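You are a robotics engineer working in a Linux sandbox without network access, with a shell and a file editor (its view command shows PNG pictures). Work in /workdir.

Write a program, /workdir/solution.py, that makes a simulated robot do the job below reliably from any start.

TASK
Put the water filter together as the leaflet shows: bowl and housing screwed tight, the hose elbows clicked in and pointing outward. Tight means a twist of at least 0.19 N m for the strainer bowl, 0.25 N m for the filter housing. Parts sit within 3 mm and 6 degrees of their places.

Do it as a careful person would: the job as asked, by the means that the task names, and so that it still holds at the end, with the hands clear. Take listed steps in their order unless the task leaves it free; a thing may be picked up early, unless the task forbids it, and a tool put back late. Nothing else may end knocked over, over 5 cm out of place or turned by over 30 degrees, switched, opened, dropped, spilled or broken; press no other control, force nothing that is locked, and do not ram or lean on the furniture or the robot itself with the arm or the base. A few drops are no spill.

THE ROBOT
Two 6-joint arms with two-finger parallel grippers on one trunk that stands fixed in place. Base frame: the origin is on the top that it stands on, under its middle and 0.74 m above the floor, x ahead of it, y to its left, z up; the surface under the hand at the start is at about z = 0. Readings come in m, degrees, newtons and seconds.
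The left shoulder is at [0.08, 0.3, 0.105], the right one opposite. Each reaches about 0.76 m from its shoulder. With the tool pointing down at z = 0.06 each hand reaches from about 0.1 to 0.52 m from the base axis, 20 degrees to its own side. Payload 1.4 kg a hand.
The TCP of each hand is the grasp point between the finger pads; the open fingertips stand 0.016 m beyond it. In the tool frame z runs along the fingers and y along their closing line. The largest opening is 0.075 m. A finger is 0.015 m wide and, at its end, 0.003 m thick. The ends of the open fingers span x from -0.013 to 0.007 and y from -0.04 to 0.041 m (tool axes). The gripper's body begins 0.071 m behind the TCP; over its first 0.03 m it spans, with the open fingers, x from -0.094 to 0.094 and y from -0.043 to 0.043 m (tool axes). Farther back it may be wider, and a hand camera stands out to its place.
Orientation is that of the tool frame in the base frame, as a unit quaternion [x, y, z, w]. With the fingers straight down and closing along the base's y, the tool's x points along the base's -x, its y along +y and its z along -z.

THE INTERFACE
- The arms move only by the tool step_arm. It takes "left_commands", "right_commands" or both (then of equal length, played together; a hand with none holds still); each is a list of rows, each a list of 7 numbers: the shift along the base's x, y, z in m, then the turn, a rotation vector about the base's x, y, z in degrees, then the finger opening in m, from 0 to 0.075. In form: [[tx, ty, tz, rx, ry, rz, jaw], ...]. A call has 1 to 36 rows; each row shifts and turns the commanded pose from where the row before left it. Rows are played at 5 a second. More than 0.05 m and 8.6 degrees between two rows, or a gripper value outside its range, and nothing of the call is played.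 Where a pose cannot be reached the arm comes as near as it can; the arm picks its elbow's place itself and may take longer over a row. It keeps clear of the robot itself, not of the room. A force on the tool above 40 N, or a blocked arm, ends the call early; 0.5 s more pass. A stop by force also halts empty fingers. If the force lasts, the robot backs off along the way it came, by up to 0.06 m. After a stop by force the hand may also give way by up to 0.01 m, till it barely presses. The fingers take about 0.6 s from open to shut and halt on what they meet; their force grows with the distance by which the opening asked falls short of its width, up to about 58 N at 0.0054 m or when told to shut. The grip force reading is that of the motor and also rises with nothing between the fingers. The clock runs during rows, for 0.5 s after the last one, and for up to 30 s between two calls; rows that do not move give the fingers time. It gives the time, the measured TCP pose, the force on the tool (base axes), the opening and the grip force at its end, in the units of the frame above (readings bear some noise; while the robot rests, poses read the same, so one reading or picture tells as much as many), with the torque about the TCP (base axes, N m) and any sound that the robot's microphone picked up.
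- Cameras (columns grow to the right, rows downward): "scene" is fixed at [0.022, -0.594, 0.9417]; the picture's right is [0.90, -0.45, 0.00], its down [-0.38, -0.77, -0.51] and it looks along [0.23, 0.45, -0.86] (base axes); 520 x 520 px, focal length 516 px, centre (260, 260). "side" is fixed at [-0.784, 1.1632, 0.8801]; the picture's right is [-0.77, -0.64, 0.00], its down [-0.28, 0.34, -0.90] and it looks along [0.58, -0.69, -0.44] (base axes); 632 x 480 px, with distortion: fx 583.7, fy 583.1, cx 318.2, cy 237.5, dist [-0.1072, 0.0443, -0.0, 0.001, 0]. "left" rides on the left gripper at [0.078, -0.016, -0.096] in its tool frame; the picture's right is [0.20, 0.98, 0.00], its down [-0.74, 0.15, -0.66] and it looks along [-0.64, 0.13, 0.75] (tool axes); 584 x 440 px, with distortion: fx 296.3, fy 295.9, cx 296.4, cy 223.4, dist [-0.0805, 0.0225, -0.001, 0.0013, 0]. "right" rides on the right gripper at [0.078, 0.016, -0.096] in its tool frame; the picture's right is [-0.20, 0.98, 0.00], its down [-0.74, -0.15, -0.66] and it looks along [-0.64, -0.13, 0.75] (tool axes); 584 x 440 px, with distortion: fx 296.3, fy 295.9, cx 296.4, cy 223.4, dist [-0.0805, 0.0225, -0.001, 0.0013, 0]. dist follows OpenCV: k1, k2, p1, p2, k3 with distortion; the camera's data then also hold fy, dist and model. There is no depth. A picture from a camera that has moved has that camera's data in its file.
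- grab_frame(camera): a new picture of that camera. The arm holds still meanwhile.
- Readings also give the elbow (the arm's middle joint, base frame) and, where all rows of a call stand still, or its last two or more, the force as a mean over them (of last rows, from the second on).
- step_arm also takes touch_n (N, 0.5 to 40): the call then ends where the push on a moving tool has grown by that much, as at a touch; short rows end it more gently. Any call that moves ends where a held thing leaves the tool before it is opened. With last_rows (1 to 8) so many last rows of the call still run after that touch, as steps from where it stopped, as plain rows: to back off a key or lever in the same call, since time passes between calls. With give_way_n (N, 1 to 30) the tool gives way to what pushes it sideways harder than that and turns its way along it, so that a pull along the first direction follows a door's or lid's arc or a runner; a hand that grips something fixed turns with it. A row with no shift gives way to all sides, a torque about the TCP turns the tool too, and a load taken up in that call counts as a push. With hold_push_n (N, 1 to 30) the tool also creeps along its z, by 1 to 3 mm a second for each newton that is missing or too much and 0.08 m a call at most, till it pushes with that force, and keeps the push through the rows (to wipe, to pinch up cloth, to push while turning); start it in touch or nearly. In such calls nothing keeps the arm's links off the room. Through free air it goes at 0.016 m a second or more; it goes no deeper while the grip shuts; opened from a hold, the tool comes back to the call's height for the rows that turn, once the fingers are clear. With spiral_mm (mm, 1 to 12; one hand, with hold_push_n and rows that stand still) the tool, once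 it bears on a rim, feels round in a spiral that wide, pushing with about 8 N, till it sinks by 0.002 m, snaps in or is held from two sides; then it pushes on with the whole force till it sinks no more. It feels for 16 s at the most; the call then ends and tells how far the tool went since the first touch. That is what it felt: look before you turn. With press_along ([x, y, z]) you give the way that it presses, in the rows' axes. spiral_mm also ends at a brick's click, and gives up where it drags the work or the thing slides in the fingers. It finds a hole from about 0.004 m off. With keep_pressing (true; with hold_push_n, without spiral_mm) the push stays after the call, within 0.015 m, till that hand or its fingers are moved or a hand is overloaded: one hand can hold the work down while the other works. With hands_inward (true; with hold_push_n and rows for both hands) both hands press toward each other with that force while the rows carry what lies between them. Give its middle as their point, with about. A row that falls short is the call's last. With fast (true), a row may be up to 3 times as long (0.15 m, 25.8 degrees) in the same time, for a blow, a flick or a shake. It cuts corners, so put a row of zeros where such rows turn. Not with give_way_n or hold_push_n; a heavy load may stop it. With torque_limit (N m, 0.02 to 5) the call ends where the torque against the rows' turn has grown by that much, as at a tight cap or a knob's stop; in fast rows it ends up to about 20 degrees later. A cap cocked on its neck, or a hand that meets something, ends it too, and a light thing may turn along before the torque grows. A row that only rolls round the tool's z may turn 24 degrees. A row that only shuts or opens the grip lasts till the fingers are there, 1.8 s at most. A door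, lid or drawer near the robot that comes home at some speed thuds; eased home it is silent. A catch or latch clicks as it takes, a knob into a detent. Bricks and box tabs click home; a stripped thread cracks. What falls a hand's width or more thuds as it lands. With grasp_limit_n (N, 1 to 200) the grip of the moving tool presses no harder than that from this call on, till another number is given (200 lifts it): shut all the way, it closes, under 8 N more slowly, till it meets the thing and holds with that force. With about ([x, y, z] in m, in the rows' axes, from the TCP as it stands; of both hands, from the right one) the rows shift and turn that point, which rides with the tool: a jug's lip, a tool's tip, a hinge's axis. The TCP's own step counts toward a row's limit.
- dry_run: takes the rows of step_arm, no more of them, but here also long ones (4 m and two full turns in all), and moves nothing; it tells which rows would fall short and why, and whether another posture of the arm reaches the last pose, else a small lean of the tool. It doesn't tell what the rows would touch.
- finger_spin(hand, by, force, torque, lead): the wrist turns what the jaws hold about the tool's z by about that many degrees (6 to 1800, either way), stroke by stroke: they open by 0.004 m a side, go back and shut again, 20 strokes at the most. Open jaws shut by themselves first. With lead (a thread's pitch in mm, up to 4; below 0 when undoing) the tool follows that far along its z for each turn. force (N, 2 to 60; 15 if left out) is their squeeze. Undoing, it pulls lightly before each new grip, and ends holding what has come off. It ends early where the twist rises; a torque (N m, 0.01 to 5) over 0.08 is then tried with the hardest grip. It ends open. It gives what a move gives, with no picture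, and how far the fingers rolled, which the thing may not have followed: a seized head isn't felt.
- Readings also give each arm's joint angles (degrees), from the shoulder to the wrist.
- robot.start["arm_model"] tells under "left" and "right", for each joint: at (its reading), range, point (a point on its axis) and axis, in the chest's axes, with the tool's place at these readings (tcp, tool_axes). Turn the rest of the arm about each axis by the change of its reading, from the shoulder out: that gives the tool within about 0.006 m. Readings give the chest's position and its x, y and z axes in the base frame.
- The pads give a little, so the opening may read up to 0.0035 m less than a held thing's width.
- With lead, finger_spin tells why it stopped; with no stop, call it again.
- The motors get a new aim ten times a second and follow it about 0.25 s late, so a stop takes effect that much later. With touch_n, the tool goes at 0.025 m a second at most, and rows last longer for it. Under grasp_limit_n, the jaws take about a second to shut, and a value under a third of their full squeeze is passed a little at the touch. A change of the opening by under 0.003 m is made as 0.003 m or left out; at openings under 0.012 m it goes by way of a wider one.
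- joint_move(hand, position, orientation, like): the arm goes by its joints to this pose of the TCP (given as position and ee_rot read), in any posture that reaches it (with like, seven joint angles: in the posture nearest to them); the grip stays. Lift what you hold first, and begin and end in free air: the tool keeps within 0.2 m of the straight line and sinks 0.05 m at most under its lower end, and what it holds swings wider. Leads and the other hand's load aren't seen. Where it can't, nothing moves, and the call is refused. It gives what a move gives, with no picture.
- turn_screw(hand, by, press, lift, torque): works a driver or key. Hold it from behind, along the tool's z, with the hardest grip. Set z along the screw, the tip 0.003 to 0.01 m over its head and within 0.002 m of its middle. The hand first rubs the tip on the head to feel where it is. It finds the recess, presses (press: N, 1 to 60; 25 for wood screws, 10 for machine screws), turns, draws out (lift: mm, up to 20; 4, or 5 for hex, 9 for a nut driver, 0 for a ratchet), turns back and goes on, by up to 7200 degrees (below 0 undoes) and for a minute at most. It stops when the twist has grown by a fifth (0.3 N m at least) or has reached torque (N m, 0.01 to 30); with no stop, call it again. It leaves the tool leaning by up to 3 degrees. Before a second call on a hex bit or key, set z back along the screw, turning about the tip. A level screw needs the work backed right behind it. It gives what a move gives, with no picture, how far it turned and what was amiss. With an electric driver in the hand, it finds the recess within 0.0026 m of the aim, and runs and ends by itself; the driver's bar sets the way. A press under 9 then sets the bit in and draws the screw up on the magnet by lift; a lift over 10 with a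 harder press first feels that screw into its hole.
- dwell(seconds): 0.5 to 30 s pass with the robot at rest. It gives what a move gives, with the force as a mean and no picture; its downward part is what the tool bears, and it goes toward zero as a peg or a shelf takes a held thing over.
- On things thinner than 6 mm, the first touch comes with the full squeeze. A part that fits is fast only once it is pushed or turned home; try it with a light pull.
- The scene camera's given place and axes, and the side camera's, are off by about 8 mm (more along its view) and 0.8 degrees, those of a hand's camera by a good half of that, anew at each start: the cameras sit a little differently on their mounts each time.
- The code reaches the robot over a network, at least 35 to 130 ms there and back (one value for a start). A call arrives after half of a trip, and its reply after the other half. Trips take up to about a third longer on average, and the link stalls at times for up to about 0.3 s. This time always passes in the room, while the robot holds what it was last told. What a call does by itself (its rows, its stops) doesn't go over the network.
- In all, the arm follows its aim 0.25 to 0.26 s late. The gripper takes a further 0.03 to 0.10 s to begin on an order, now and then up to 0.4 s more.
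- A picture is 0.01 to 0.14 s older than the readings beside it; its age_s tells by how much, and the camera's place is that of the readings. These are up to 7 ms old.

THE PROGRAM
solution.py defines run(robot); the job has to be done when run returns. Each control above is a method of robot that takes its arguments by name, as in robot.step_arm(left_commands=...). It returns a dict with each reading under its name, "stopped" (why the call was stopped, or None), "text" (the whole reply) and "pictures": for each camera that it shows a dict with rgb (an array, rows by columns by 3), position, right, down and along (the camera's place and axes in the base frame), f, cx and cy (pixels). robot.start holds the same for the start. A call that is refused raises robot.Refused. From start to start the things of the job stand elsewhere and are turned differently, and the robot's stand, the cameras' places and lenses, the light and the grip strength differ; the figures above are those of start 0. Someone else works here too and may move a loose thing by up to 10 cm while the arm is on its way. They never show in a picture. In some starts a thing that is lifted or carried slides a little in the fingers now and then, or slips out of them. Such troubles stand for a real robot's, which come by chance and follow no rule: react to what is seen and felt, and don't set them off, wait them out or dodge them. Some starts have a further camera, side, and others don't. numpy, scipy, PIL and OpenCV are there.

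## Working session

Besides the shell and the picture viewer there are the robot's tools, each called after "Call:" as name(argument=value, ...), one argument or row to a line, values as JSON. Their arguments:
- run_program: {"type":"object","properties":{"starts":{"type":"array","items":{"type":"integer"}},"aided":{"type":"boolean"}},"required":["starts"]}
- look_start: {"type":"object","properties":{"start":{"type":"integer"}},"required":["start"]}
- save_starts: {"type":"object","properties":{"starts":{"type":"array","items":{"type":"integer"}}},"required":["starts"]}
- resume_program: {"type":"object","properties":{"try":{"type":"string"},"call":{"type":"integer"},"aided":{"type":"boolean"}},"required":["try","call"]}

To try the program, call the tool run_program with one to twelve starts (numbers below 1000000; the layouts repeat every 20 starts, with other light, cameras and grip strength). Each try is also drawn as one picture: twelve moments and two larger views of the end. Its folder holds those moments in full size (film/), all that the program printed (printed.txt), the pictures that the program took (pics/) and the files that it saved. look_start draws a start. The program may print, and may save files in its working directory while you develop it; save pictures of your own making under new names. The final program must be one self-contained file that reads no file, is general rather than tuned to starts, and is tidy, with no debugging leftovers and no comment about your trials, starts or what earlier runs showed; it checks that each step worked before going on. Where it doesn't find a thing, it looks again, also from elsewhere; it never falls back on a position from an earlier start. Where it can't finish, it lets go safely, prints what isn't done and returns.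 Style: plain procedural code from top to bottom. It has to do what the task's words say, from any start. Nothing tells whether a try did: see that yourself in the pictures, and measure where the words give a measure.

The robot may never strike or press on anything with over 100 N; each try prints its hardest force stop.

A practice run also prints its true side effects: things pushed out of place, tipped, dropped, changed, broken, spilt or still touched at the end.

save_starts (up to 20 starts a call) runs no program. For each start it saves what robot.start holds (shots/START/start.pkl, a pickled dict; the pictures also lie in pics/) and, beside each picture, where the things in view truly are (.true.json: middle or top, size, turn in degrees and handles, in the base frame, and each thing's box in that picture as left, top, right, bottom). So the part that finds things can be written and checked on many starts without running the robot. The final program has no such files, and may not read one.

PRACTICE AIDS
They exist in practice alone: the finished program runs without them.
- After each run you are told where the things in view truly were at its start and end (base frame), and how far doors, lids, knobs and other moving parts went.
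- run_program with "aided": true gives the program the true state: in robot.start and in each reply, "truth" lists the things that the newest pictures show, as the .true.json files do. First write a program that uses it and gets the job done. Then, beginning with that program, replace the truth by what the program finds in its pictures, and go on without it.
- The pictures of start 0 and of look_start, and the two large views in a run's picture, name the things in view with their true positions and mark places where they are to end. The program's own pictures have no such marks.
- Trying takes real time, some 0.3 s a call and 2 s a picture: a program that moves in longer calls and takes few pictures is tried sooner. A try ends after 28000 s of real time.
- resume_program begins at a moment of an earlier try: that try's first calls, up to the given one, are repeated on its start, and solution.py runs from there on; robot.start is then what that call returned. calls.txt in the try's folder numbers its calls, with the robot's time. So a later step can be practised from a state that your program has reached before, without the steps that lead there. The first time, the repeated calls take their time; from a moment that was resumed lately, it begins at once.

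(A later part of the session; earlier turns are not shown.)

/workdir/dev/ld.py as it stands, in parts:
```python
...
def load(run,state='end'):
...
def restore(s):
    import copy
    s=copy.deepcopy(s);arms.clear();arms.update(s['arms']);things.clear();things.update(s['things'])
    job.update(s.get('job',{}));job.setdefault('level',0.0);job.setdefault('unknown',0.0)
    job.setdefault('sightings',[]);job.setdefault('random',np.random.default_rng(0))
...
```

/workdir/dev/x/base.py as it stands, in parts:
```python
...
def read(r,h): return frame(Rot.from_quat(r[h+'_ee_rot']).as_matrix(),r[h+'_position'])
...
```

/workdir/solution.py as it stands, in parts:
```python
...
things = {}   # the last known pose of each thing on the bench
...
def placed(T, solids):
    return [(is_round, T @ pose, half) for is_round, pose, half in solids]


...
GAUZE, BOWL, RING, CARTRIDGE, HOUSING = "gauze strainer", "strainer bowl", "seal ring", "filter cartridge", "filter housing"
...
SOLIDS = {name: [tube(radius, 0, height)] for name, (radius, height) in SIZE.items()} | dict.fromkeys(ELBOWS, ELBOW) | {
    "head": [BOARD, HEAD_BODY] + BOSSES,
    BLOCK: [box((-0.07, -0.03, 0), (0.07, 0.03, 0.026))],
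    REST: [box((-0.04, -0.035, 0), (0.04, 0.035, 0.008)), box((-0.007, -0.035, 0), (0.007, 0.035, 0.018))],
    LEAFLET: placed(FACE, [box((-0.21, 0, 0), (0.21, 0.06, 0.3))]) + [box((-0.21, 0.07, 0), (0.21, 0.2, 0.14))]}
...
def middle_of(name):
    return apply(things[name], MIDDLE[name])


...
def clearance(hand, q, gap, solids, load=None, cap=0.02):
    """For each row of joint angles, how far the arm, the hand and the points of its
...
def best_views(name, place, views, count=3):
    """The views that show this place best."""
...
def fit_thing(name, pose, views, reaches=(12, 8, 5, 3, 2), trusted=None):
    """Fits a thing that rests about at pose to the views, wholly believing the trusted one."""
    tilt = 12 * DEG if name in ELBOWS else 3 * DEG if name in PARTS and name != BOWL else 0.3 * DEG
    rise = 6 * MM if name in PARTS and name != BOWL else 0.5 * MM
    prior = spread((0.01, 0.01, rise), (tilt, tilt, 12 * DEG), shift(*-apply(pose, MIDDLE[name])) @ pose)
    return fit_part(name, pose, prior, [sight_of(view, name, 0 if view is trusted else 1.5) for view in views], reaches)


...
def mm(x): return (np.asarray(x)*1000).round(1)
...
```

View /workdir/runs/013_start0/film.png

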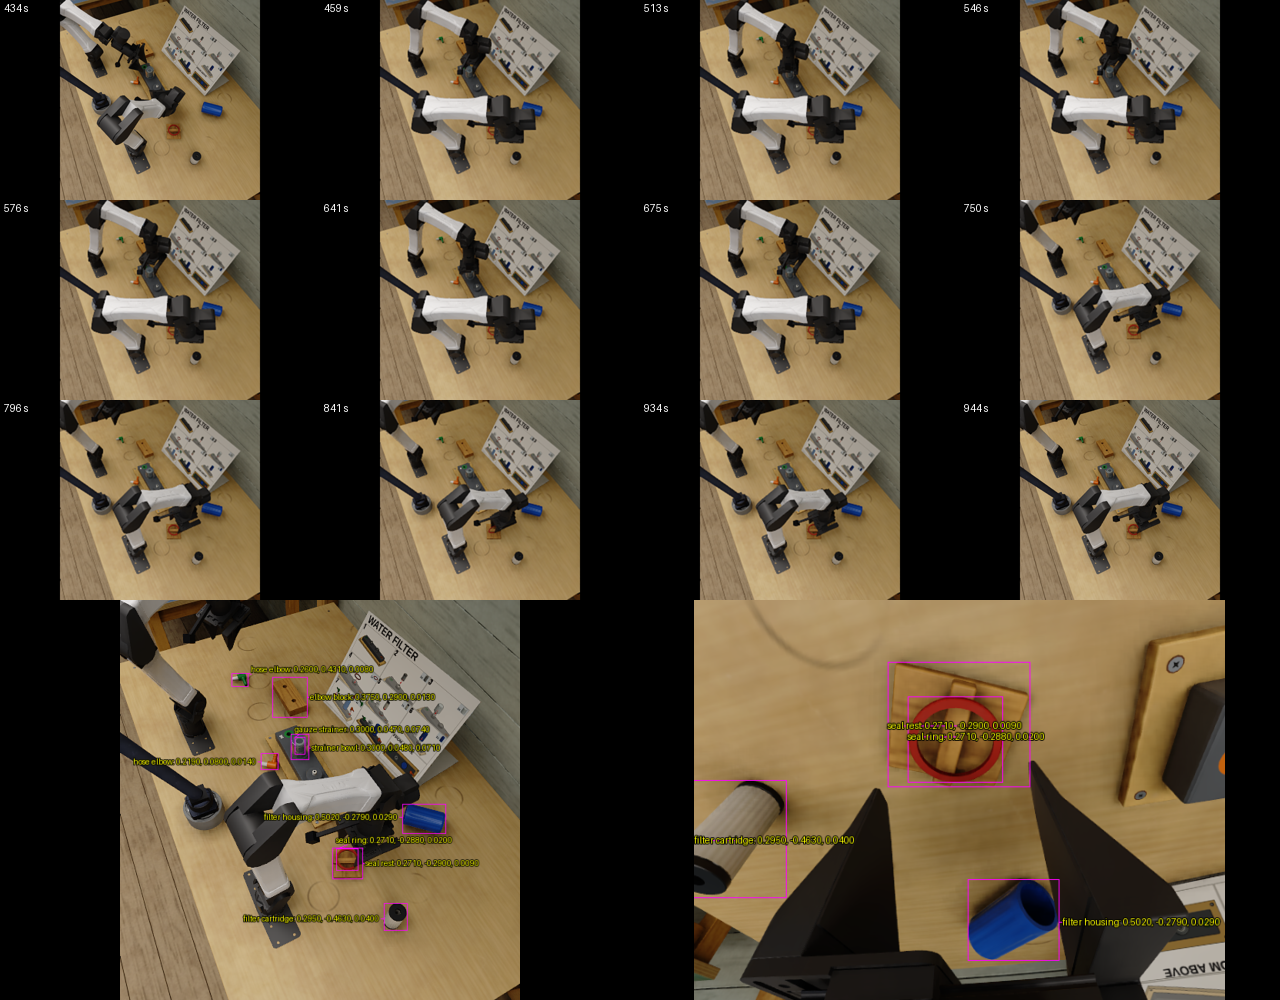

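```bash
cd /workdir/dev; wc -l ../solution.py src/*.py | tail -18; python3 - <<'E'
exec(open('/workdir/dev/gfit.py').read())
D,V=load('013_start0');print({n:things[n][:3,3].round(3) for n in things})
for v in V:
    restore(v['state'])
    if CARTRIDGE in things:
        r=fit_thing(CARTRIDGE,things[CARTRIDGE],[v]) if best_views(CARTRIDGE,middle_of(CARTRIDGE),[v]) else None
        print(v['n'],v['hand'],r and (round(r[0],2),mm(r[1][:3,3])),mm(clearance(v['hand'],v['q'][None],v['gap'],placed(things[CARTRIDGE],SOLIDS[CARTRIDGE]),cap=0.1)))
E
```

```text
  1902 ../solution.py
    17 src/00_head.py
    87 src/10_geometry.py
    74 src/15_solids.py
    99 src/20_arm.py
   245 src/30_vision.py
    89 src/35_hand.py
   125 src/40_motion.py
   122 src/50_head.py
   111 src/55_parts.py
   117 src/58_space.py
   221 src/60_look.py
   100 src/65_survey.py
   118 src/70_grasp.py
   262 src/75_handle.py
    36 src/80_screw.py
  3725 total
{'head': array([0.296, 0.004, 0.   ]), 'leaflet': array([0.495, 0.03 , 0.001]), 'filter housing': array([ 0.534, -0.306,  0.025]), 'seal ring': array([ 0.268, -0.283,  0.018]), 'seal rest': array([ 0.267, -0.286,  0.   ]), 'elbow block': array([ 0.371,  0.294, -0.   ]), 'green elbow': array([0.231, 0.45 , 0.01 ]), 'orange elbow': array([0.189, 0.088, 0.01 ]), 'filter cartridge': array([ 0.284, -0.455,  0.001]), 'gauze strainer': array([0.297, 0.052, 0.055]), 'strainer bowl': array([0.296, 0.052, 0.042])}
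0 right None [16.9]
1 right None [42.9]
2 right (0.81, array([ 284.5, -456.4,   -1. ])) [57.3]
3 right None [75.8]
4 right None [85.3]
5 right (0.81, array([ 284.5, -456.3,   -0.8])) [57.3]
6 right None [80.8]
7 right None [97.2]
8 right (0.83, array([ 284.3, -455.9,   -0.9])) [57.5]
9 right None [31.]
10 right (0.5, array([ 282.5, -454.5,   -0.6])) [18.1]
11 right (0.81, array([ 292.1, -459.7,   -1. ])) [57.7]
12 right None [67.6]
13 right (0.53, array([ 289.8, -460.2,   -0.6])) [42.9]
14 right (0.84, array([ 292.2, -460.1,   -1.2])) [58.4]
15 right None [96.2]
16 right (0.75, array([ 289.8, -463.9,   -0.9])) [100.]
17 right (0.81, array([ 292.5, -460.3,   -0.9])) [59.1]
18 right (0.53, array([ 292.2, -460. ,    1. ])) [57.7]
19 right None [100.]
20 right (0.83, array([ 292.3, -460.5,   -0.9])) [59.5]
21 right None [21.4]
22 right (0.36, array([ 291.5, -457.6,    1.1])) [21.2]
23 right (0.86, array([ 292.1, -460.2,   -1. ])) [57.5]
```

```bash
cd /workdir/dev; wc -l src/* x/*; cat src/00_head.py src/10_geometry.py src/15_solids.py src/20_arm.py
```

```text
    17 src/00_head.py
    87 src/10_geometry.py
    74 src/15_solids.py
    99 src/20_arm.py
   245 src/30_vision.py
    89 src/35_hand.py
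   125 src/40_motion.py
   122 src/50_head.py
   111 src/55_parts.py
   117 src/58_space.py
   221 src/60_look.py
   100 src/65_survey.py
   118 src/70_grasp.py
   262 src/75_handle.py
    36 src/80_screw.py
    97 x/base.py
    51 x/debug.py
    15 x/e1.py
    15 x/e10.py
    23 x/e2.py
    41 x/e3.py
    46 x/e4.py
    53 x/e5.py
    11 x/e6.py
    27 x/e7.py
    20 x/e8.py
    22 x/e9.py
    11 x/spies.py
  2255 total
import math

import cv2
import numpy as np
from scipy.sparse.csgraph import dijkstra
from scipy.spatial.transform import Rotation

MM = 0.001
DEG = math.pi / 180
X, Y, Z = range(3)
UP = np.array([0.0, 0.0, 1.0])

job = {}      # the robot, the pictures of the head, what is done
arms = {}     # for each hand: readings, aim, calibration, load
things = {}   # the last known pose of each thing on the bench


# ---------------------------------------------------------------- geometry

def turned(axis, a):
    """The pose, or array of poses, turned by a about one of the axes."""
    T = np.zeros(np.shape(a) + (4, 4))
    u, v = (axis + 1) % 3, (axis + 2) % 3
    T[..., u, u] = T[..., v, v] = np.cos(a)
    T[..., v, u], T[..., u, v] = np.sin(a), -np.sin(a)
    T[..., axis, axis] = T[..., 3, 3] = 1
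    return T


def rotm(v):
    return cv2.Rodrigues(np.array(v, float))[0]


def rotvec(R):
    v = 0.5 * np.array([R[2, 1] - R[1, 2], R[0, 2] - R[2, 0], R[1, 0] - R[0, 1]])
    s, c = math.sqrt(v @ v), 0.5 * (R[0, 0] + R[1, 1] + R[2, 2] - 1)
    if c < -0.99:
        return Rotation.from_matrix(R).as_rotvec()
    return v * (math.atan2(s, c) / s) if s > 1e-12 else v


def frame(R=None, p=(0, 0, 0)):
    """The pose, or array of poses, with this rotation and place."""
    R = np.eye(3) if R is None else R
    T = np.zeros(np.broadcast_shapes(R.shape[:-2], np.shape(p)[:-1]) + (4, 4))
    T[..., :3, :3], T[..., :3, 3], T[..., 3, 3] = R, p, 1
    return T


def shift(x=0.0, y=0.0, z=0.0):
    return frame(None, (x, y, z))


def inv(T):
    return np.linalg.inv(T)


def apply(T, points):
    if T.ndim > 2:
        return np.asarray(points) @ T[..., :3, :3].swapaxes(-1, -2) + T[..., None, :3, 3]
    return np.asarray(points) @ T[:3, :3].T + T[:3, 3]


def small(x):
    """The pose of a shift x[:3] and a rotation vector x[3:]."""
    return frame(rotm(x[3:6]), x[:3])


def difference(A, B):
    """Shift and rotation vector from pose A to pose B, in A's axes."""
    D = inv(A) @ B
    return np.r_[D[:3, 3], rotvec(D[:3, :3])]


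def norm(v):
    return np.linalg.norm(v, axis=-1)


def unit(v):
    v = np.asarray(v, float)
    return v / np.maximum(norm(v), 1e-12)[..., None]


def angle(u, v):
    return math.acos(np.clip(unit(u) @ unit(v), -1, 1))


def wrap(a):
    return (a + math.pi) % (2 * math.pi) - math.pi


def axes(z, x):
    """The rotation with this z axis whose x axis is nearest to x."""
    z = unit(z)
    y = unit(np.cross(z, x) + 1e-7 * np.cross(z, [0.8, 0.48, 0.36]))
    return np.stack(np.broadcast_arrays(np.cross(y, z), y, z), -1)


def between(A, B, k):
    """The pose a fraction k of the straight way from A to B."""
    turn = rotm(k * rotvec(B[:3, :3] @ A[:3, :3].T))
    return frame(turn @ A[:3, :3], A[:3, 3] + k * (B[:3, 3] - A[:3, 3]))


# ---------------------------------------------------------------- solids
# A solid is (is it round?, pose, half sizes): a box, or a cylinder along its z.

def tube(radius, low, high, x=0.0, y=0.0):
    return True, shift(x, y, (low + high) / 2), np.array([radius, radius, (high - low) / 2])


def rod(start, end, radius):
    start, end = np.array(start, float), np.array(end, float)
    return True, frame(axes(end - start, UP), (start + end) / 2), np.array([radius, radius, norm(end - start) / 2])


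def box(low, high):
    low, high = np.array(low, float), np.array(high, float)
    return False, frame(None, (low + high) / 2), (high - low) / 2


def placed(T, solids):
    return [(is_round, T @ pose, half) for is_round, pose, half in solids]


def hidden(points, eye, solids, pad=0.0):
    """Which points lie behind or in one of the solids, seen from the eye (or eyes)."""
    result = np.zeros(np.broadcast_shapes(np.shape(points), np.shape(eye))[:-1], bool)
    for is_round, pose, half in solids:
        back, half = inv(pose), half + pad
        p = apply(back, points)
        d = apply(back, eye) - p + 1e-12
        a, b = (-half - p) / d, (half - p) / d
        enter, leave = np.minimum(a, b), np.maximum(a, b)
        if is_round:
            A, B = (d[..., :2] ** 2).sum(-1), (p[..., :2] * d[..., :2]).sum(-1)
            root = np.sqrt(np.maximum(B * B - A * ((p[..., :2] ** 2).sum(-1) - half[0] ** 2), 0))
            enter[..., 0], leave[..., 0] = (-B - root) / A, (-B + root) / A
        result |= np.maximum(enter.max(-1), 0) < np.minimum(leave.min(-1), 1)
    return result


def outside(points, is_round, half):
    """How far points, given in a solid's axes, are outside of it."""
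    d = abs(points) - half
    d[..., 0] = np.where(is_round, np.hypot(points[..., 0], points[..., 1]) - half[..., 0], d[..., 0])
    d[..., 1] = np.where(is_round, -1, d[..., 1])
    return norm(np.maximum(d, 0)) + np.minimum(d.max(-1), 0)


def skin(solids, spacing):
    """Points all over the solids' surfaces."""
    points = []
    for is_round, pose, half in solids:
        counts = np.ceil(2 * half / spacing).astype(int) + 1 + 2 * is_round * np.array([1, 1, 0])
        grid = np.stack(np.meshgrid(*(np.linspace(-1, 1, n) for n in counts)), -1).reshape(-1, 3)
        grid = grid[abs(grid).max(1) > 0.999]
        if is_round:
            grid[:, :2] = unit(grid[:, :2]) * abs(grid[:, :2]).max(1)[:, None]
        points.append(apply(pose, grid * half))
    return np.vstack(points)


def nearness(poses, points, solids, cap=0.04):
    """For each pose of a cloud of points, its distance from the solids, up to cap."""
    is_round, backs, halves = (np.array(x) for x in zip(*[(r, inv(pose), half) for r, pose, half in solids]))
    middle = (points.max(0) + points.min(0)) / 2
    centres = np.einsum("sij,nj->nsi", backs[:, :3], poses @ np.r_[middle, 1])
    near = np.argwhere(outside(centres, is_round, halves) - norm(points - middle).max() < cap)
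    result = np.full(len(poses), cap)
    for k in range(0, len(near), 2000):
        n, s = near[k:k + 2000].T
        T = (backs[s] @ poses[n]).astype(np.float32)
        local = points.astype(np.float32) @ T[:, :3, :3].transpose(0, 2, 1) + T[:, None, :3, 3]
        np.minimum.at(result, n, outside(local, is_round[s, None], halves[s, None].astype(np.float32)).min(1))
    return result


# ---------------------------------------------------------------- the arms
# Joints: base yaw, shoulder, elbow, wrist pitch, wrist yaw, roll; all zero
# with the upper arm upright and the tool pointing down.

SIDE = {"left": 1, "right": -1}
OTHER = {"left": "right", "right": "left"}
LOW = np.radians([-140, -85, -66, -178, -75, -118])
HIGH = np.radians([140, 115, 85, -2, 75, 118])
JOINT_AXIS = (Z, Y, Y, Y, X, Z)
LINK = np.array([[0, 0, 0], [0.02, 0, 0.105], [0, 0, 0.264], [0.245, 0, 0.06], [0, 0, -0.074], [0, 0, 0]])
FLANGE = frame(np.diag([-1.0, 1, -1]), (-0.044, 0, -0.1663))
OPEN = 0.075

# What the readings don't tell: the base's pose, the joints' zero, their sag
# under weight, their play, and the camera's place on the hand.
BASE, ZERO, SAG, PLAY, MOUNT = (slice(k, k + 6) for k in range(0, 30, 6))
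ERROR_USUAL = np.r_[0, 0, -2 * MM, np.radians([0, -0.7, 0, 0, 0.4, 0, 0, 0, 0]),
                    np.radians([0, 0.03, 0.04, 0.28, 0.7, 0, -0.11, 0, 0, 0, -0.01, -0.03]), np.zeros(6)]
ERROR_SPREAD = np.r_[[2.5 * MM] * 3, np.radians([0.4, 0.6, 0.5, 1, 1, 1, 2.2, 2.5, 3]),
                     np.radians([1e-3, 0.03, 0.06, 0.2, 0.4, 1e-3, 0.04, 0.02, 0.02, 0.02, 0.04, 0.04]),
                     [4.5 * MM] * 3, [0.45 * DEG] * 3]


def base_of(hand):
    return shift(0.06, 0.3 * SIDE[hand], 0)


def links(base, q):
    """The frames of the six joints and the tool, for any array of joint angles."""
    q = np.asarray(q, float)
    T, frames = base, []
    for j, axis in enumerate(JOINT_AXIS):
        step = turned(axis, q[..., j])
        step[..., :3, 3] = LINK[j]
        T = T @ step
        frames.append(T)
    return frames + [T @ FLANGE]


def solve_joints(base, tool):
    """Joint angles for any array of tool poses; NaN where out of reach."""
    T = inv(base) @ tool @ inv(FLANGE)
    x, y, z = T[..., 0, 3], T[..., 1, 3], T[..., 2, 3]
    yaw = np.arctan2(y, x)
    c, s = np.cos(yaw)[..., None], np.sin(yaw)[..., None]
    out, across = c * T[..., 0, :3] + s * T[..., 1, :3], c * T[..., 1, :3] - s * T[..., 0, :3]
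    pitch = np.arctan2(out[..., 2], T[..., 2, 2])
    u = np.hypot(x, y) - LINK[1, 0] - LINK[4, 2] * np.sin(pitch)
    v = z - LINK[1, 2] - LINK[4, 2] * np.cos(pitch)
    upper, fore = LINK[2, 2], norm(LINK[3])
    cosine = (u * u + v * v - upper ** 2 - fore ** 2) / (2 * upper * fore)
    bend = np.arccos(np.where(abs(cosine) < 1, cosine, np.nan))
    shoulder = np.arctan2(u, v) - np.arctan2(fore * np.sin(bend), upper + fore * cosine)
    elbow = bend - math.atan2(LINK[3, 0], LINK[3, 2])
    return np.stack([yaw, shoulder, elbow, pitch - shoulder - elbow, -np.arcsin(np.clip(across[..., 2], -1, 1)),
                     np.arctan2(across[..., 0], across[..., 1])], -1)


def joint_margin(q):
    """How far the nearest joint is from its end; negative beyond it or out of reach."""
    return np.nan_to_num(np.minimum(q - LOW, HIGH - q), nan=-1.0).min(-1)


def weight_torques(q):
    """Roughly what the arm's own weight asks of each joint, in N m."""
    upper, fore, pitch = q[..., 1], q[..., 1] + q[..., 2], q[..., 1] + q[..., 2] + q[..., 3]
    wrist = -np.sin(pitch) * (1.1 + 0.62 * np.cos(q[..., 4]))
    elbow = wrist + 5.3 * np.cos(fore) + 1.5 * np.sin(fore)
    none = np.zeros_like(pitch)
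    return np.stack([none, elbow + 8.4 * np.sin(upper) - 6, elbow - 6, wrist,
                     -0.62 * np.cos(pitch) * np.sin(q[..., 4]), none], -1)


def true_links(hand, q, drift, error):
    """The true frames of an arm whose motors read q and last moved the way of drift."""
    return links(base_of(hand) @ small(error[BASE]),
                 q + error[ZERO] + error[SAG] * weight_torques(q) + error[PLAY] * drift)


def joints_for(hand, tool, drift=0.0):
    """The motor readings at which the tool truly has this pose."""
    error = arms[hand]["error"]
    q = solve_joints(base_of(hand) @ small(error[BASE]), tool) - error[ZERO]
    return q - error[SAG] * weight_torques(q) - error[PLAY] * drift


def tool_at(hand, q):
    return true_links(hand, q, 0.0, arms[hand]["error"])[-1]


def tool_now(hand):
    arm = arms[hand]
    return true_links(hand, arm["q"], arm["drift"], arm["error"])[-1]


def mount_of(hand):
    return arms[hand]["mount"] @ small(arms[hand]["error"][MOUNT])
```

```bash
cd /workdir/dev; cat src/35_hand.py src/40_motion.py src/58_space.py
```

```text
# ---------------------------------------------------------------- the robot's shape

# Sections through a finger: z, its back and front x, its inner and outer y from the pad.
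FINGER = np.array([[16, -4, 5.5, 0, 2], [6, -13, 7, 0, 3.3], [-12, -30, 7.5, 0.8, 6], [-37, -53, 7.5, 1.8, 17],
                   [-50, -93, 8, 2.5, 25], [-71, -94, 8, 2.5, 26]]) * MM
GRIPPER = [box((-0.094, -0.043, -0.09), (0.008, 0.043, -0.071)), box((-0.094, -0.035, -0.104), (-0.012, 0.035, -0.09))]
LIMBS = {1: [rod((0, 0, 0), (0, 0, 0.264), 0.03), rod((0, -0.04, 0), (0, 0.04, 0), 0.036)],
         2: [rod((0.03, 0, 0.06), (0.245, 0, 0.06), 0.03), rod((0, -0.04, 0), (0, 0.04, 0), 0.036),
             rod((0, 0, 0), (0.05, 0, 0.06), 0.04)],
         3: [rod((0, -0.038, 0), (0, 0.038, 0), 0.032), rod((0.03, 0, -0.068), (0.093, 0, -0.068), 0.035)],
         4: [tube(0.031, -0.07, 0.035)]}
LIMB_POINTS = {k: skin(solids, 0.02) for k, solids in LIMBS.items()}
UPPER_ARM_POINTS = LIMB_POINTS[1][LIMB_POINTS[1][:, 2] > 0.08]
GRIPPER_POINTS = skin(GRIPPER, 0.015)
PEDESTAL = [tube(0.045, 0, 0.085), box((-0.036, -0.1, -0.02), (0.036, 0.1, 0.012))]
MAST = [tube(0.058, 0, 0.075, 0.005), rod((0.005, 0, 0.05), (-0.17, 0, 0.62), 0.032)]


def finger_corners(side, gap):
    """The four corners of each section of one finger, in the tool's axes."""
    return np.array([[[x, side * (gap / 2 + y), z] for x in (back, front) for y in (inner, outer)]
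                     for z, back, front, inner, outer in FINGER])


def finger_skin():
    """Points all over a shut finger, closest together at its tip."""
    points = []
    for z in np.array([16, 12, 6, 0, -6, -12, -20, -28, -37, -43, -50, -60, -71]) * MM:
        back, front, inner, outer = (np.interp(-z, -FINGER[:, 0], FINGER[:, k]) for k in range(1, 5))
        for x in np.linspace(back, front, int((front - back) / (0.006 if z > -0.015 else 0.011)) + 2):
            points += [[x, y, z] for y in (inner, outer)]
    return np.array(points)


FINGER_POINTS = finger_skin()


def finger_points(side, gap):
    return (FINGER_POINTS + [0, gap / 2, 0]) * [1, side, 1]


def camera_solids(hand):
    y = -0.017 * SIDE[hand]
    return [box((0.07, y - 0.015, -0.125), (0.1, y + 0.015, -0.091)), rod((-0.015, y / 3, -0.117), (0.08, y, -0.113), 0.007)]


def hand_corners(hand, gap):
    return np.vstack([finger_corners(side, gap).reshape(-1, 3) for side in (-1, 1)] + [skin(camera_solids(hand)[:1], 1)])


def hand_solids(hand, gap):
    """The gripper with its fingers and camera, roughly, in the tool's axes."""
    solids = GRIPPER + camera_solids(hand)
    for side in (-1, 1):
        corners = finger_corners(side, gap)
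        solids += [box(corners[k:k + 2].min((0, 1)), corners[k:k + 2].max((0, 1))) for k in range(len(corners) - 1)]
    return solids


def limb_solids(hand):
    arm = arms[hand]
    frames = true_links(hand, arm["q"], arm["drift"], arm["error"])
    return [solid for k in LIMBS for solid in placed(frames[k], LIMBS[k])]


def arm_solids(hand):
    return limb_solids(hand) + placed(tool_now(hand), hand_solids(hand, arms[hand]["gap"]))


def fixed_solids():
    return MAST + [solid for hand in arms for solid in placed(base_of(hand), PEDESTAL)]


def hand_mask(view, margin=4):
    """The pixels that the camera's own hand covers, and the picture's rim."""
    mask = np.zeros(view["border"].shape, np.uint8)
    back = inv(mount_of(view["hand"]))
    pieces = []
    for side in (-1, 1):
        corners = finger_corners(side, view["gap"])
        pieces += [corners[k:k + 2].reshape(-1, 3) for k in range(len(corners) - 1)]
    half = max(view["gap"] / 2 + 0.027, 0.05)
    for y in np.linspace(-half, half, 5)[:-1]:
        pieces.append(np.array([[x, y + dy, z] for x in (-0.094, 0.006) for dy in (0, half / 2) for z in (-0.069, -0.1)]))
    for piece in pieces:
        cv2.fillConvexPoly(mask, cv2.convexHull(np.rint(pixels(view, apply(back, piece))).astype(np.int32)), 1)
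    return (cv2.dilate(mask, cv2.getStructuringElement(cv2.MORPH_ELLIPSE, (2 * margin + 1,) * 2)) > 0) | view["border"]


# ---------------------------------------------------------------- talking to the robot

def take_readings(reply):
    for hand, arm in arms.items():
        s, j = SIDE[hand], reply[hand + "_joint angles"]
        q = np.radians([-s * j[0], j[1], j[3] - 90, j[4] - 90, s * (j[5] - 90), s * j[6]])
        read = frame(links(base_of(hand), q)[-1][:3, :3], reply[hand + "_position"])
        refined = solve_joints(base_of(hand), read)
        arm["q"] = refined if np.all(abs(refined - q) < DEG) else q
        arm["gap"] = reply[hand + "_finger_gap"]
        arm["force"] = np.array(reply.get(hand + "_mean force", reply[hand + "_force"]))
        arm["torque"] = np.array(reply[hand + "_ft_torque"])
    return reply


def set_up(robot):
    job.clear()
    things.clear()
    job.update(robot=robot, sightings=[], done=[], unknown=0.1, level=0.0, random=np.random.default_rng(0))
    for hand in SIDE:
        arms[hand] = dict(drift=np.zeros(6), error=ERROR_USUAL, jaw=OPEN, load=None)
    take_readings(robot.start)
    for hand, arm in arms.items():
        picture = robot.start["pictures"][hand]
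        camera = frame(axes(picture["along"], picture["right"]), picture["position"])
        arm["mount"] = inv(links(base_of(hand), arm["q"])[-1]) @ camera
        arm["aim"] = arm["q"]
        arm["lens"] = lens_of(picture)


def lens_of(picture):
    border = np.ones(picture["rgb"].shape[:2], bool)
    border[4:-4, 4:-4] = False
    return dict(f=picture["f"], fy=picture.get("fy", picture["f"]), cx=picture["cx"], cy=picture["cy"],
                dist=np.array(picture.get("dist", np.zeros(5)), float), border=border)


def snap(hand):
    """A new view from this hand's camera."""
    arm = arms[hand]
    picture = job["robot"].grab_frame(camera=hand)["pictures"][hand]
    view = dict(arm["lens"], rgb=np.ascontiguousarray(picture["rgb"][..., :3], np.uint8), hand=hand,
                q=arm["q"], drift=arm["drift"], gap=arm["gap"],
                robot=fixed_solids() + limb_solids(hand) + arm_solids(OTHER[hand]))
    view["mask"] = hand_mask(view)
    return view


def rows_for(hand, path):
    poses = links(base_of(hand), np.array([arms[hand]["aim"], *path]))[-1]
    return [[*map(float, B[:3, 3] - A[:3, 3]), *map(float, np.degrees(rotvec(B[:3, :3] @ A[:3, :3].T))),
             float(arms[hand]["jaw"])] for A, B in zip(poses, poses[1:])]


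def play(hand, path, rest=2, **options):
    """Sends the arm through these joint angles. Returns the last reply; its "cut"
    tells whether the move ended early."""
    arm = arms[hand]
    path = list(path) + [path[-1]] * rest
    while True:
        part, path = path[:36], path[36:]
        reply = take_readings(job["robot"].step_arm(**{hand + "_commands": rows_for(hand, part)}, **options))
        reply["cut"] = bool(reply["stopped"]) or "out of reach" in reply["text"]
        for q in [arm["q"]] if reply["cut"] else part:
            arm["drift"] = np.clip(arm["drift"] + (q - arm["aim"]) / (0.4 * DEG), -1, 1)
            arm["aim"] = q
        if reply["cut"] or not path:
            return reply


def mend_aim(hand):
    """In free air the joints trail their aim by their friction only: any more is a shift of the robot's own aim."""
    arm = arms[hand]
    arm["aim"] = arm["q"] + np.clip(arm["aim"] - arm["q"], -0.4 * DEG, 0.4 * DEG)


def joint_line(hand, start, goal, step=0.03, turn=7 * DEG):
    """Rows of joint angles from start to goal that ease in and out."""
    count = 1
    while True:
        k = np.linspace(0, 1, count + 1)
        path = start + (goal - start) * (0.5 * k + 0.25 * (1 - np.cos(math.pi * k)))[:, None]
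        poses = links(base_of(hand), path)[-1]
        cosines = (np.einsum("nij,nij->n", poses[1:, :3, :3], poses[:-1, :3, :3]) - 1) / 2
        over = max(norm(np.diff(poses[:, :3, 3], axis=0)).max() / step, math.acos(min(cosines.min(), 1)) / turn)
        if over <= 1:
            return list(path[1:])
        count = max(count + 1, int(count * over))


def glide(hand, goal, step=0.015, **options):
    """Moves the tool straight to this pose, as far as the arm reaches."""
    arm, start = arms[hand], tool_now(hand)
    way = difference(start, goal)
    count = int(max(norm(way[:3]) / step, norm(way[3:]) / (5 * DEG))) + 1
    q = joints_for(hand, np.array([between(start, goal, k / count) for k in range(count + 1)]))
    path = q[1:] - q[0] + arm["aim"]
    reachable = np.logical_and.accumulate(joint_margin(path) > 0)
    reply = play(hand, list(path[reachable]) or [arm["aim"]], **options)
    reply["cut"] |= not reachable.all()
    return reply


def settle(hand, goal, point=(0, 0, 0), tolerance=0.5 * MM):
    """Nudges the aim until the soft joints have brought this point of the tool to
    where the goal has it. Returns how far it is still off."""
    arm = arms[hand]
    for attempt in range(9):
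        now = tool_now(hand)
        off = norm(apply(now, point) - apply(goal, point)) + 0.03 * norm(difference(now, goal)[3:])
        missing = joints_for(hand, goal, arm["drift"]) - arm["q"]
        if off < tolerance or attempt == 8 or norm(arm["force"]) > 6 or joint_margin(arm["aim"] + missing) < 0:
            if off < 0.003:
                mend_aim(hand)
            return off
        drift, q = arm["drift"], arm["q"]
        play(hand, joint_line(hand, arm["aim"], arm["aim"] + missing), rest=1)
        arm["drift"] = np.clip(drift + (arm["q"] - q) / (0.11 * DEG), -1, 1)


def set_jaw(hand, gap, **options):
    arms[hand]["jaw"] = min(max(gap, 0.0), OPEN)
    return play(hand, [arms[hand]["aim"]], rest=3, **options)


# ---------------------------------------------------------------- moving without bumping

ROOM_TO_SPARE = 0.015
TRAVEL_HEIGHT = 0.09
PARKED = np.radians([30, -20, 12, -8, 0, 0])
JOINT_REACH = np.array([0.35, 0.35, 0.3, 0.22, 0.16, 0.11])


def solids_of(without=()):
    """The solids of all known things, held ones too."""
    for hand, arm in arms.items():
        if arm["load"]:
            things[arm["load"]] = tool_now(hand) @ arm["in hand"]
    return [solid for name, pose in things.items() if name not in without for solid in placed(pose, SOLIDS[name])]


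def obstacles(hand, without=(), parked=False):
    """All that this arm must keep clear of, with room for what has not been found yet.
    With parked, the other arm is taken to be out of the way."""
    solids = [box((-0.5, -1.5, -0.5), (1.5, 1.5, job["level"] - 0.005))] + fixed_solids() + solids_of((*without, arms[hand]["load"]))
    solids += placed(base_of(OTHER[hand]), [tube(0.08, 0, 0.4)]) if parked else arm_solids(OTHER[hand])
    if LEAFLET not in things:
        solids += placed(shift(0.43) @ turned(Z, -90 * DEG) @ FACE, [box((-0.45, 0, -0.1), (0.45, 0.4, 0.3))])
    if job["unknown"]:
        solids.append(box((0.1, -0.7, 0), (0.8, 0.7, job["unknown"])))
    return solids


def clearance(hand, q, gap, solids, load=None, cap=0.02):
    """For each row of joint angles, how far the arm, the hand and the points of its
    load stay from the solids and from the upper arm."""
    frames = true_links(hand, q, 0.0, arms[hand]["error"])
    tool = frames[-1]
    tips = FINGER_POINTS[:, 2] > -0.01
    groups = [(tool, finger_points(side, gap)[part], pad) for side in (-1, 1) for part, pad in ((tips, -0.004), (~tips, 0.0))]
    groups += [(tool, GRIPPER_POINTS, 0.003), (tool, skin(camera_solids(hand), 0.015), 0.006), (frames[4], LIMB_POINTS[4], 0.005)]
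    groups += [] if load is None else [(tool, load, 0.0)]
    own = [nearness(inv(frames[1]) @ poses, points, LIMBS[1], cap + pad) - pad for poses, points, pad in groups]
    groups += [(frames[k], LIMB_POINTS[k], 0.008) for k in (2, 3)] + [(frames[1], UPPER_ARM_POINTS, 0.008)]
    return np.min(own + [nearness(poses, points, solids, cap + pad) - pad for poses, points, pad in groups], 0)


def load_points(hand):
    arm = arms[hand]
    return skin(placed(arm["in hand"], SOLIDS[arm["load"]]), 0.012) if arm["load"] else None


def route(hand, goal):
    """Joint angles to pass on a clear way to the goal, the goal last; None if there is no
    way. Away from its ends the way keeps its distance and stays above the loose parts."""
    arm, random = arms[hand], job["random"]
    solids, load, gap = obstacles(hand), load_points(hand), max(arm["gap"], arm["jaw"])
    hanging = np.vstack([hand_corners(hand, gap)] + ([] if load is None else [load]))

    def room(q):
        return np.c_[clearance(hand, q, gap, solids, load), apply(tool_at(hand, q), hanging)[..., 2].min(1)]

    ends = np.array([arm["aim"], goal])
    at_ends = room(ends)

    def clear(q):
        away = norm((q[:, None] - ends) * JOINT_REACH)[..., None]
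        needed = np.minimum((at_ends + np.maximum(away - 0.01, 0) * [0.1, 0.35]).min(1), [ROOM_TO_SPARE, TRAVEL_HEIGHT])
        return np.all(room(q) > needed - [0.001, 0.006], 1)

    def leg_is_clear(a, b):
        return clear(np.linspace(a, b, int(norm((b - a) * JOINT_REACH) / 0.008) + 3)).all()

    if leg_is_clear(*ends):
        return [goal]
    for count in (60, 200):
        tools = tool_at(hand, ends)
        raised = joints_for(hand, np.array([shift(*(UP * up - back * T[:3, 2])) @ T for T in tools
                                            for up in (0, 0.03, 0.06, 0.1) for back in (0, 0.03, 0.06) if up + back]))
        mixed = ends[0] + (ends[1] - ends[0]) * np.clip(random.uniform(-0.3, 1.3, (count, 1)), 0, 1)
        mixed[:, 1:] += (PARKED[1:] - mixed[:, 1:]) * random.uniform(0, 1, (count, 1)) * (random.random((count, 5)) < 0.8)
        nodes = np.vstack([raised, np.clip(mixed + random.normal(0, count / 1200, (count, 6)), LOW + 0.06, HIGH - 0.06)])
        nodes = nodes[joint_margin(nodes) > 2 * DEG]
        nodes = np.vstack([ends, nodes[clear(nodes)]])
        cost = norm((nodes[:, None] - nodes) * JOINT_REACH) + 0.04
        cost[0, 1] = cost[1, 0] = np.inf
        checked = set()
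        for _ in range(2 * count):
            before = dijkstra(cost, indices=0, return_predecessors=True)[1]
            if before[1] < 0:
                break
            way = [1]
            while way[0] != 0:
                way.insert(0, before[way[0]])
            for a, b in zip(way, way[1:]):
                if (a, b) not in checked and not leg_is_clear(nodes[a], nodes[b]):
                    cost[a, b] = cost[b, a] = np.inf
                    break
                checked.add((a, b))
            else:
                return list(nodes[way[1:]])
    return None


def go(hand, goal):
    """Takes the arm to these joint angles by a clear way. Tells whether it got there."""
    arm = arms[hand]
    stops = route(hand, goal)
    if stops is None:
        return False
    path = [q for a, b in zip([arm["aim"]] + stops, stops) for q in joint_line(hand, a, b)]
    cut = play(hand, path, rest=3)["cut"]
    mend_aim(hand)
    return not cut


def park(hand):
    s = SIDE[hand]
    goal = PARKED * [s, 1, 1, 1, s, s]
    return abs(arms[hand]["aim"] - goal).max() < 2 * DEG or go(hand, goal)
```

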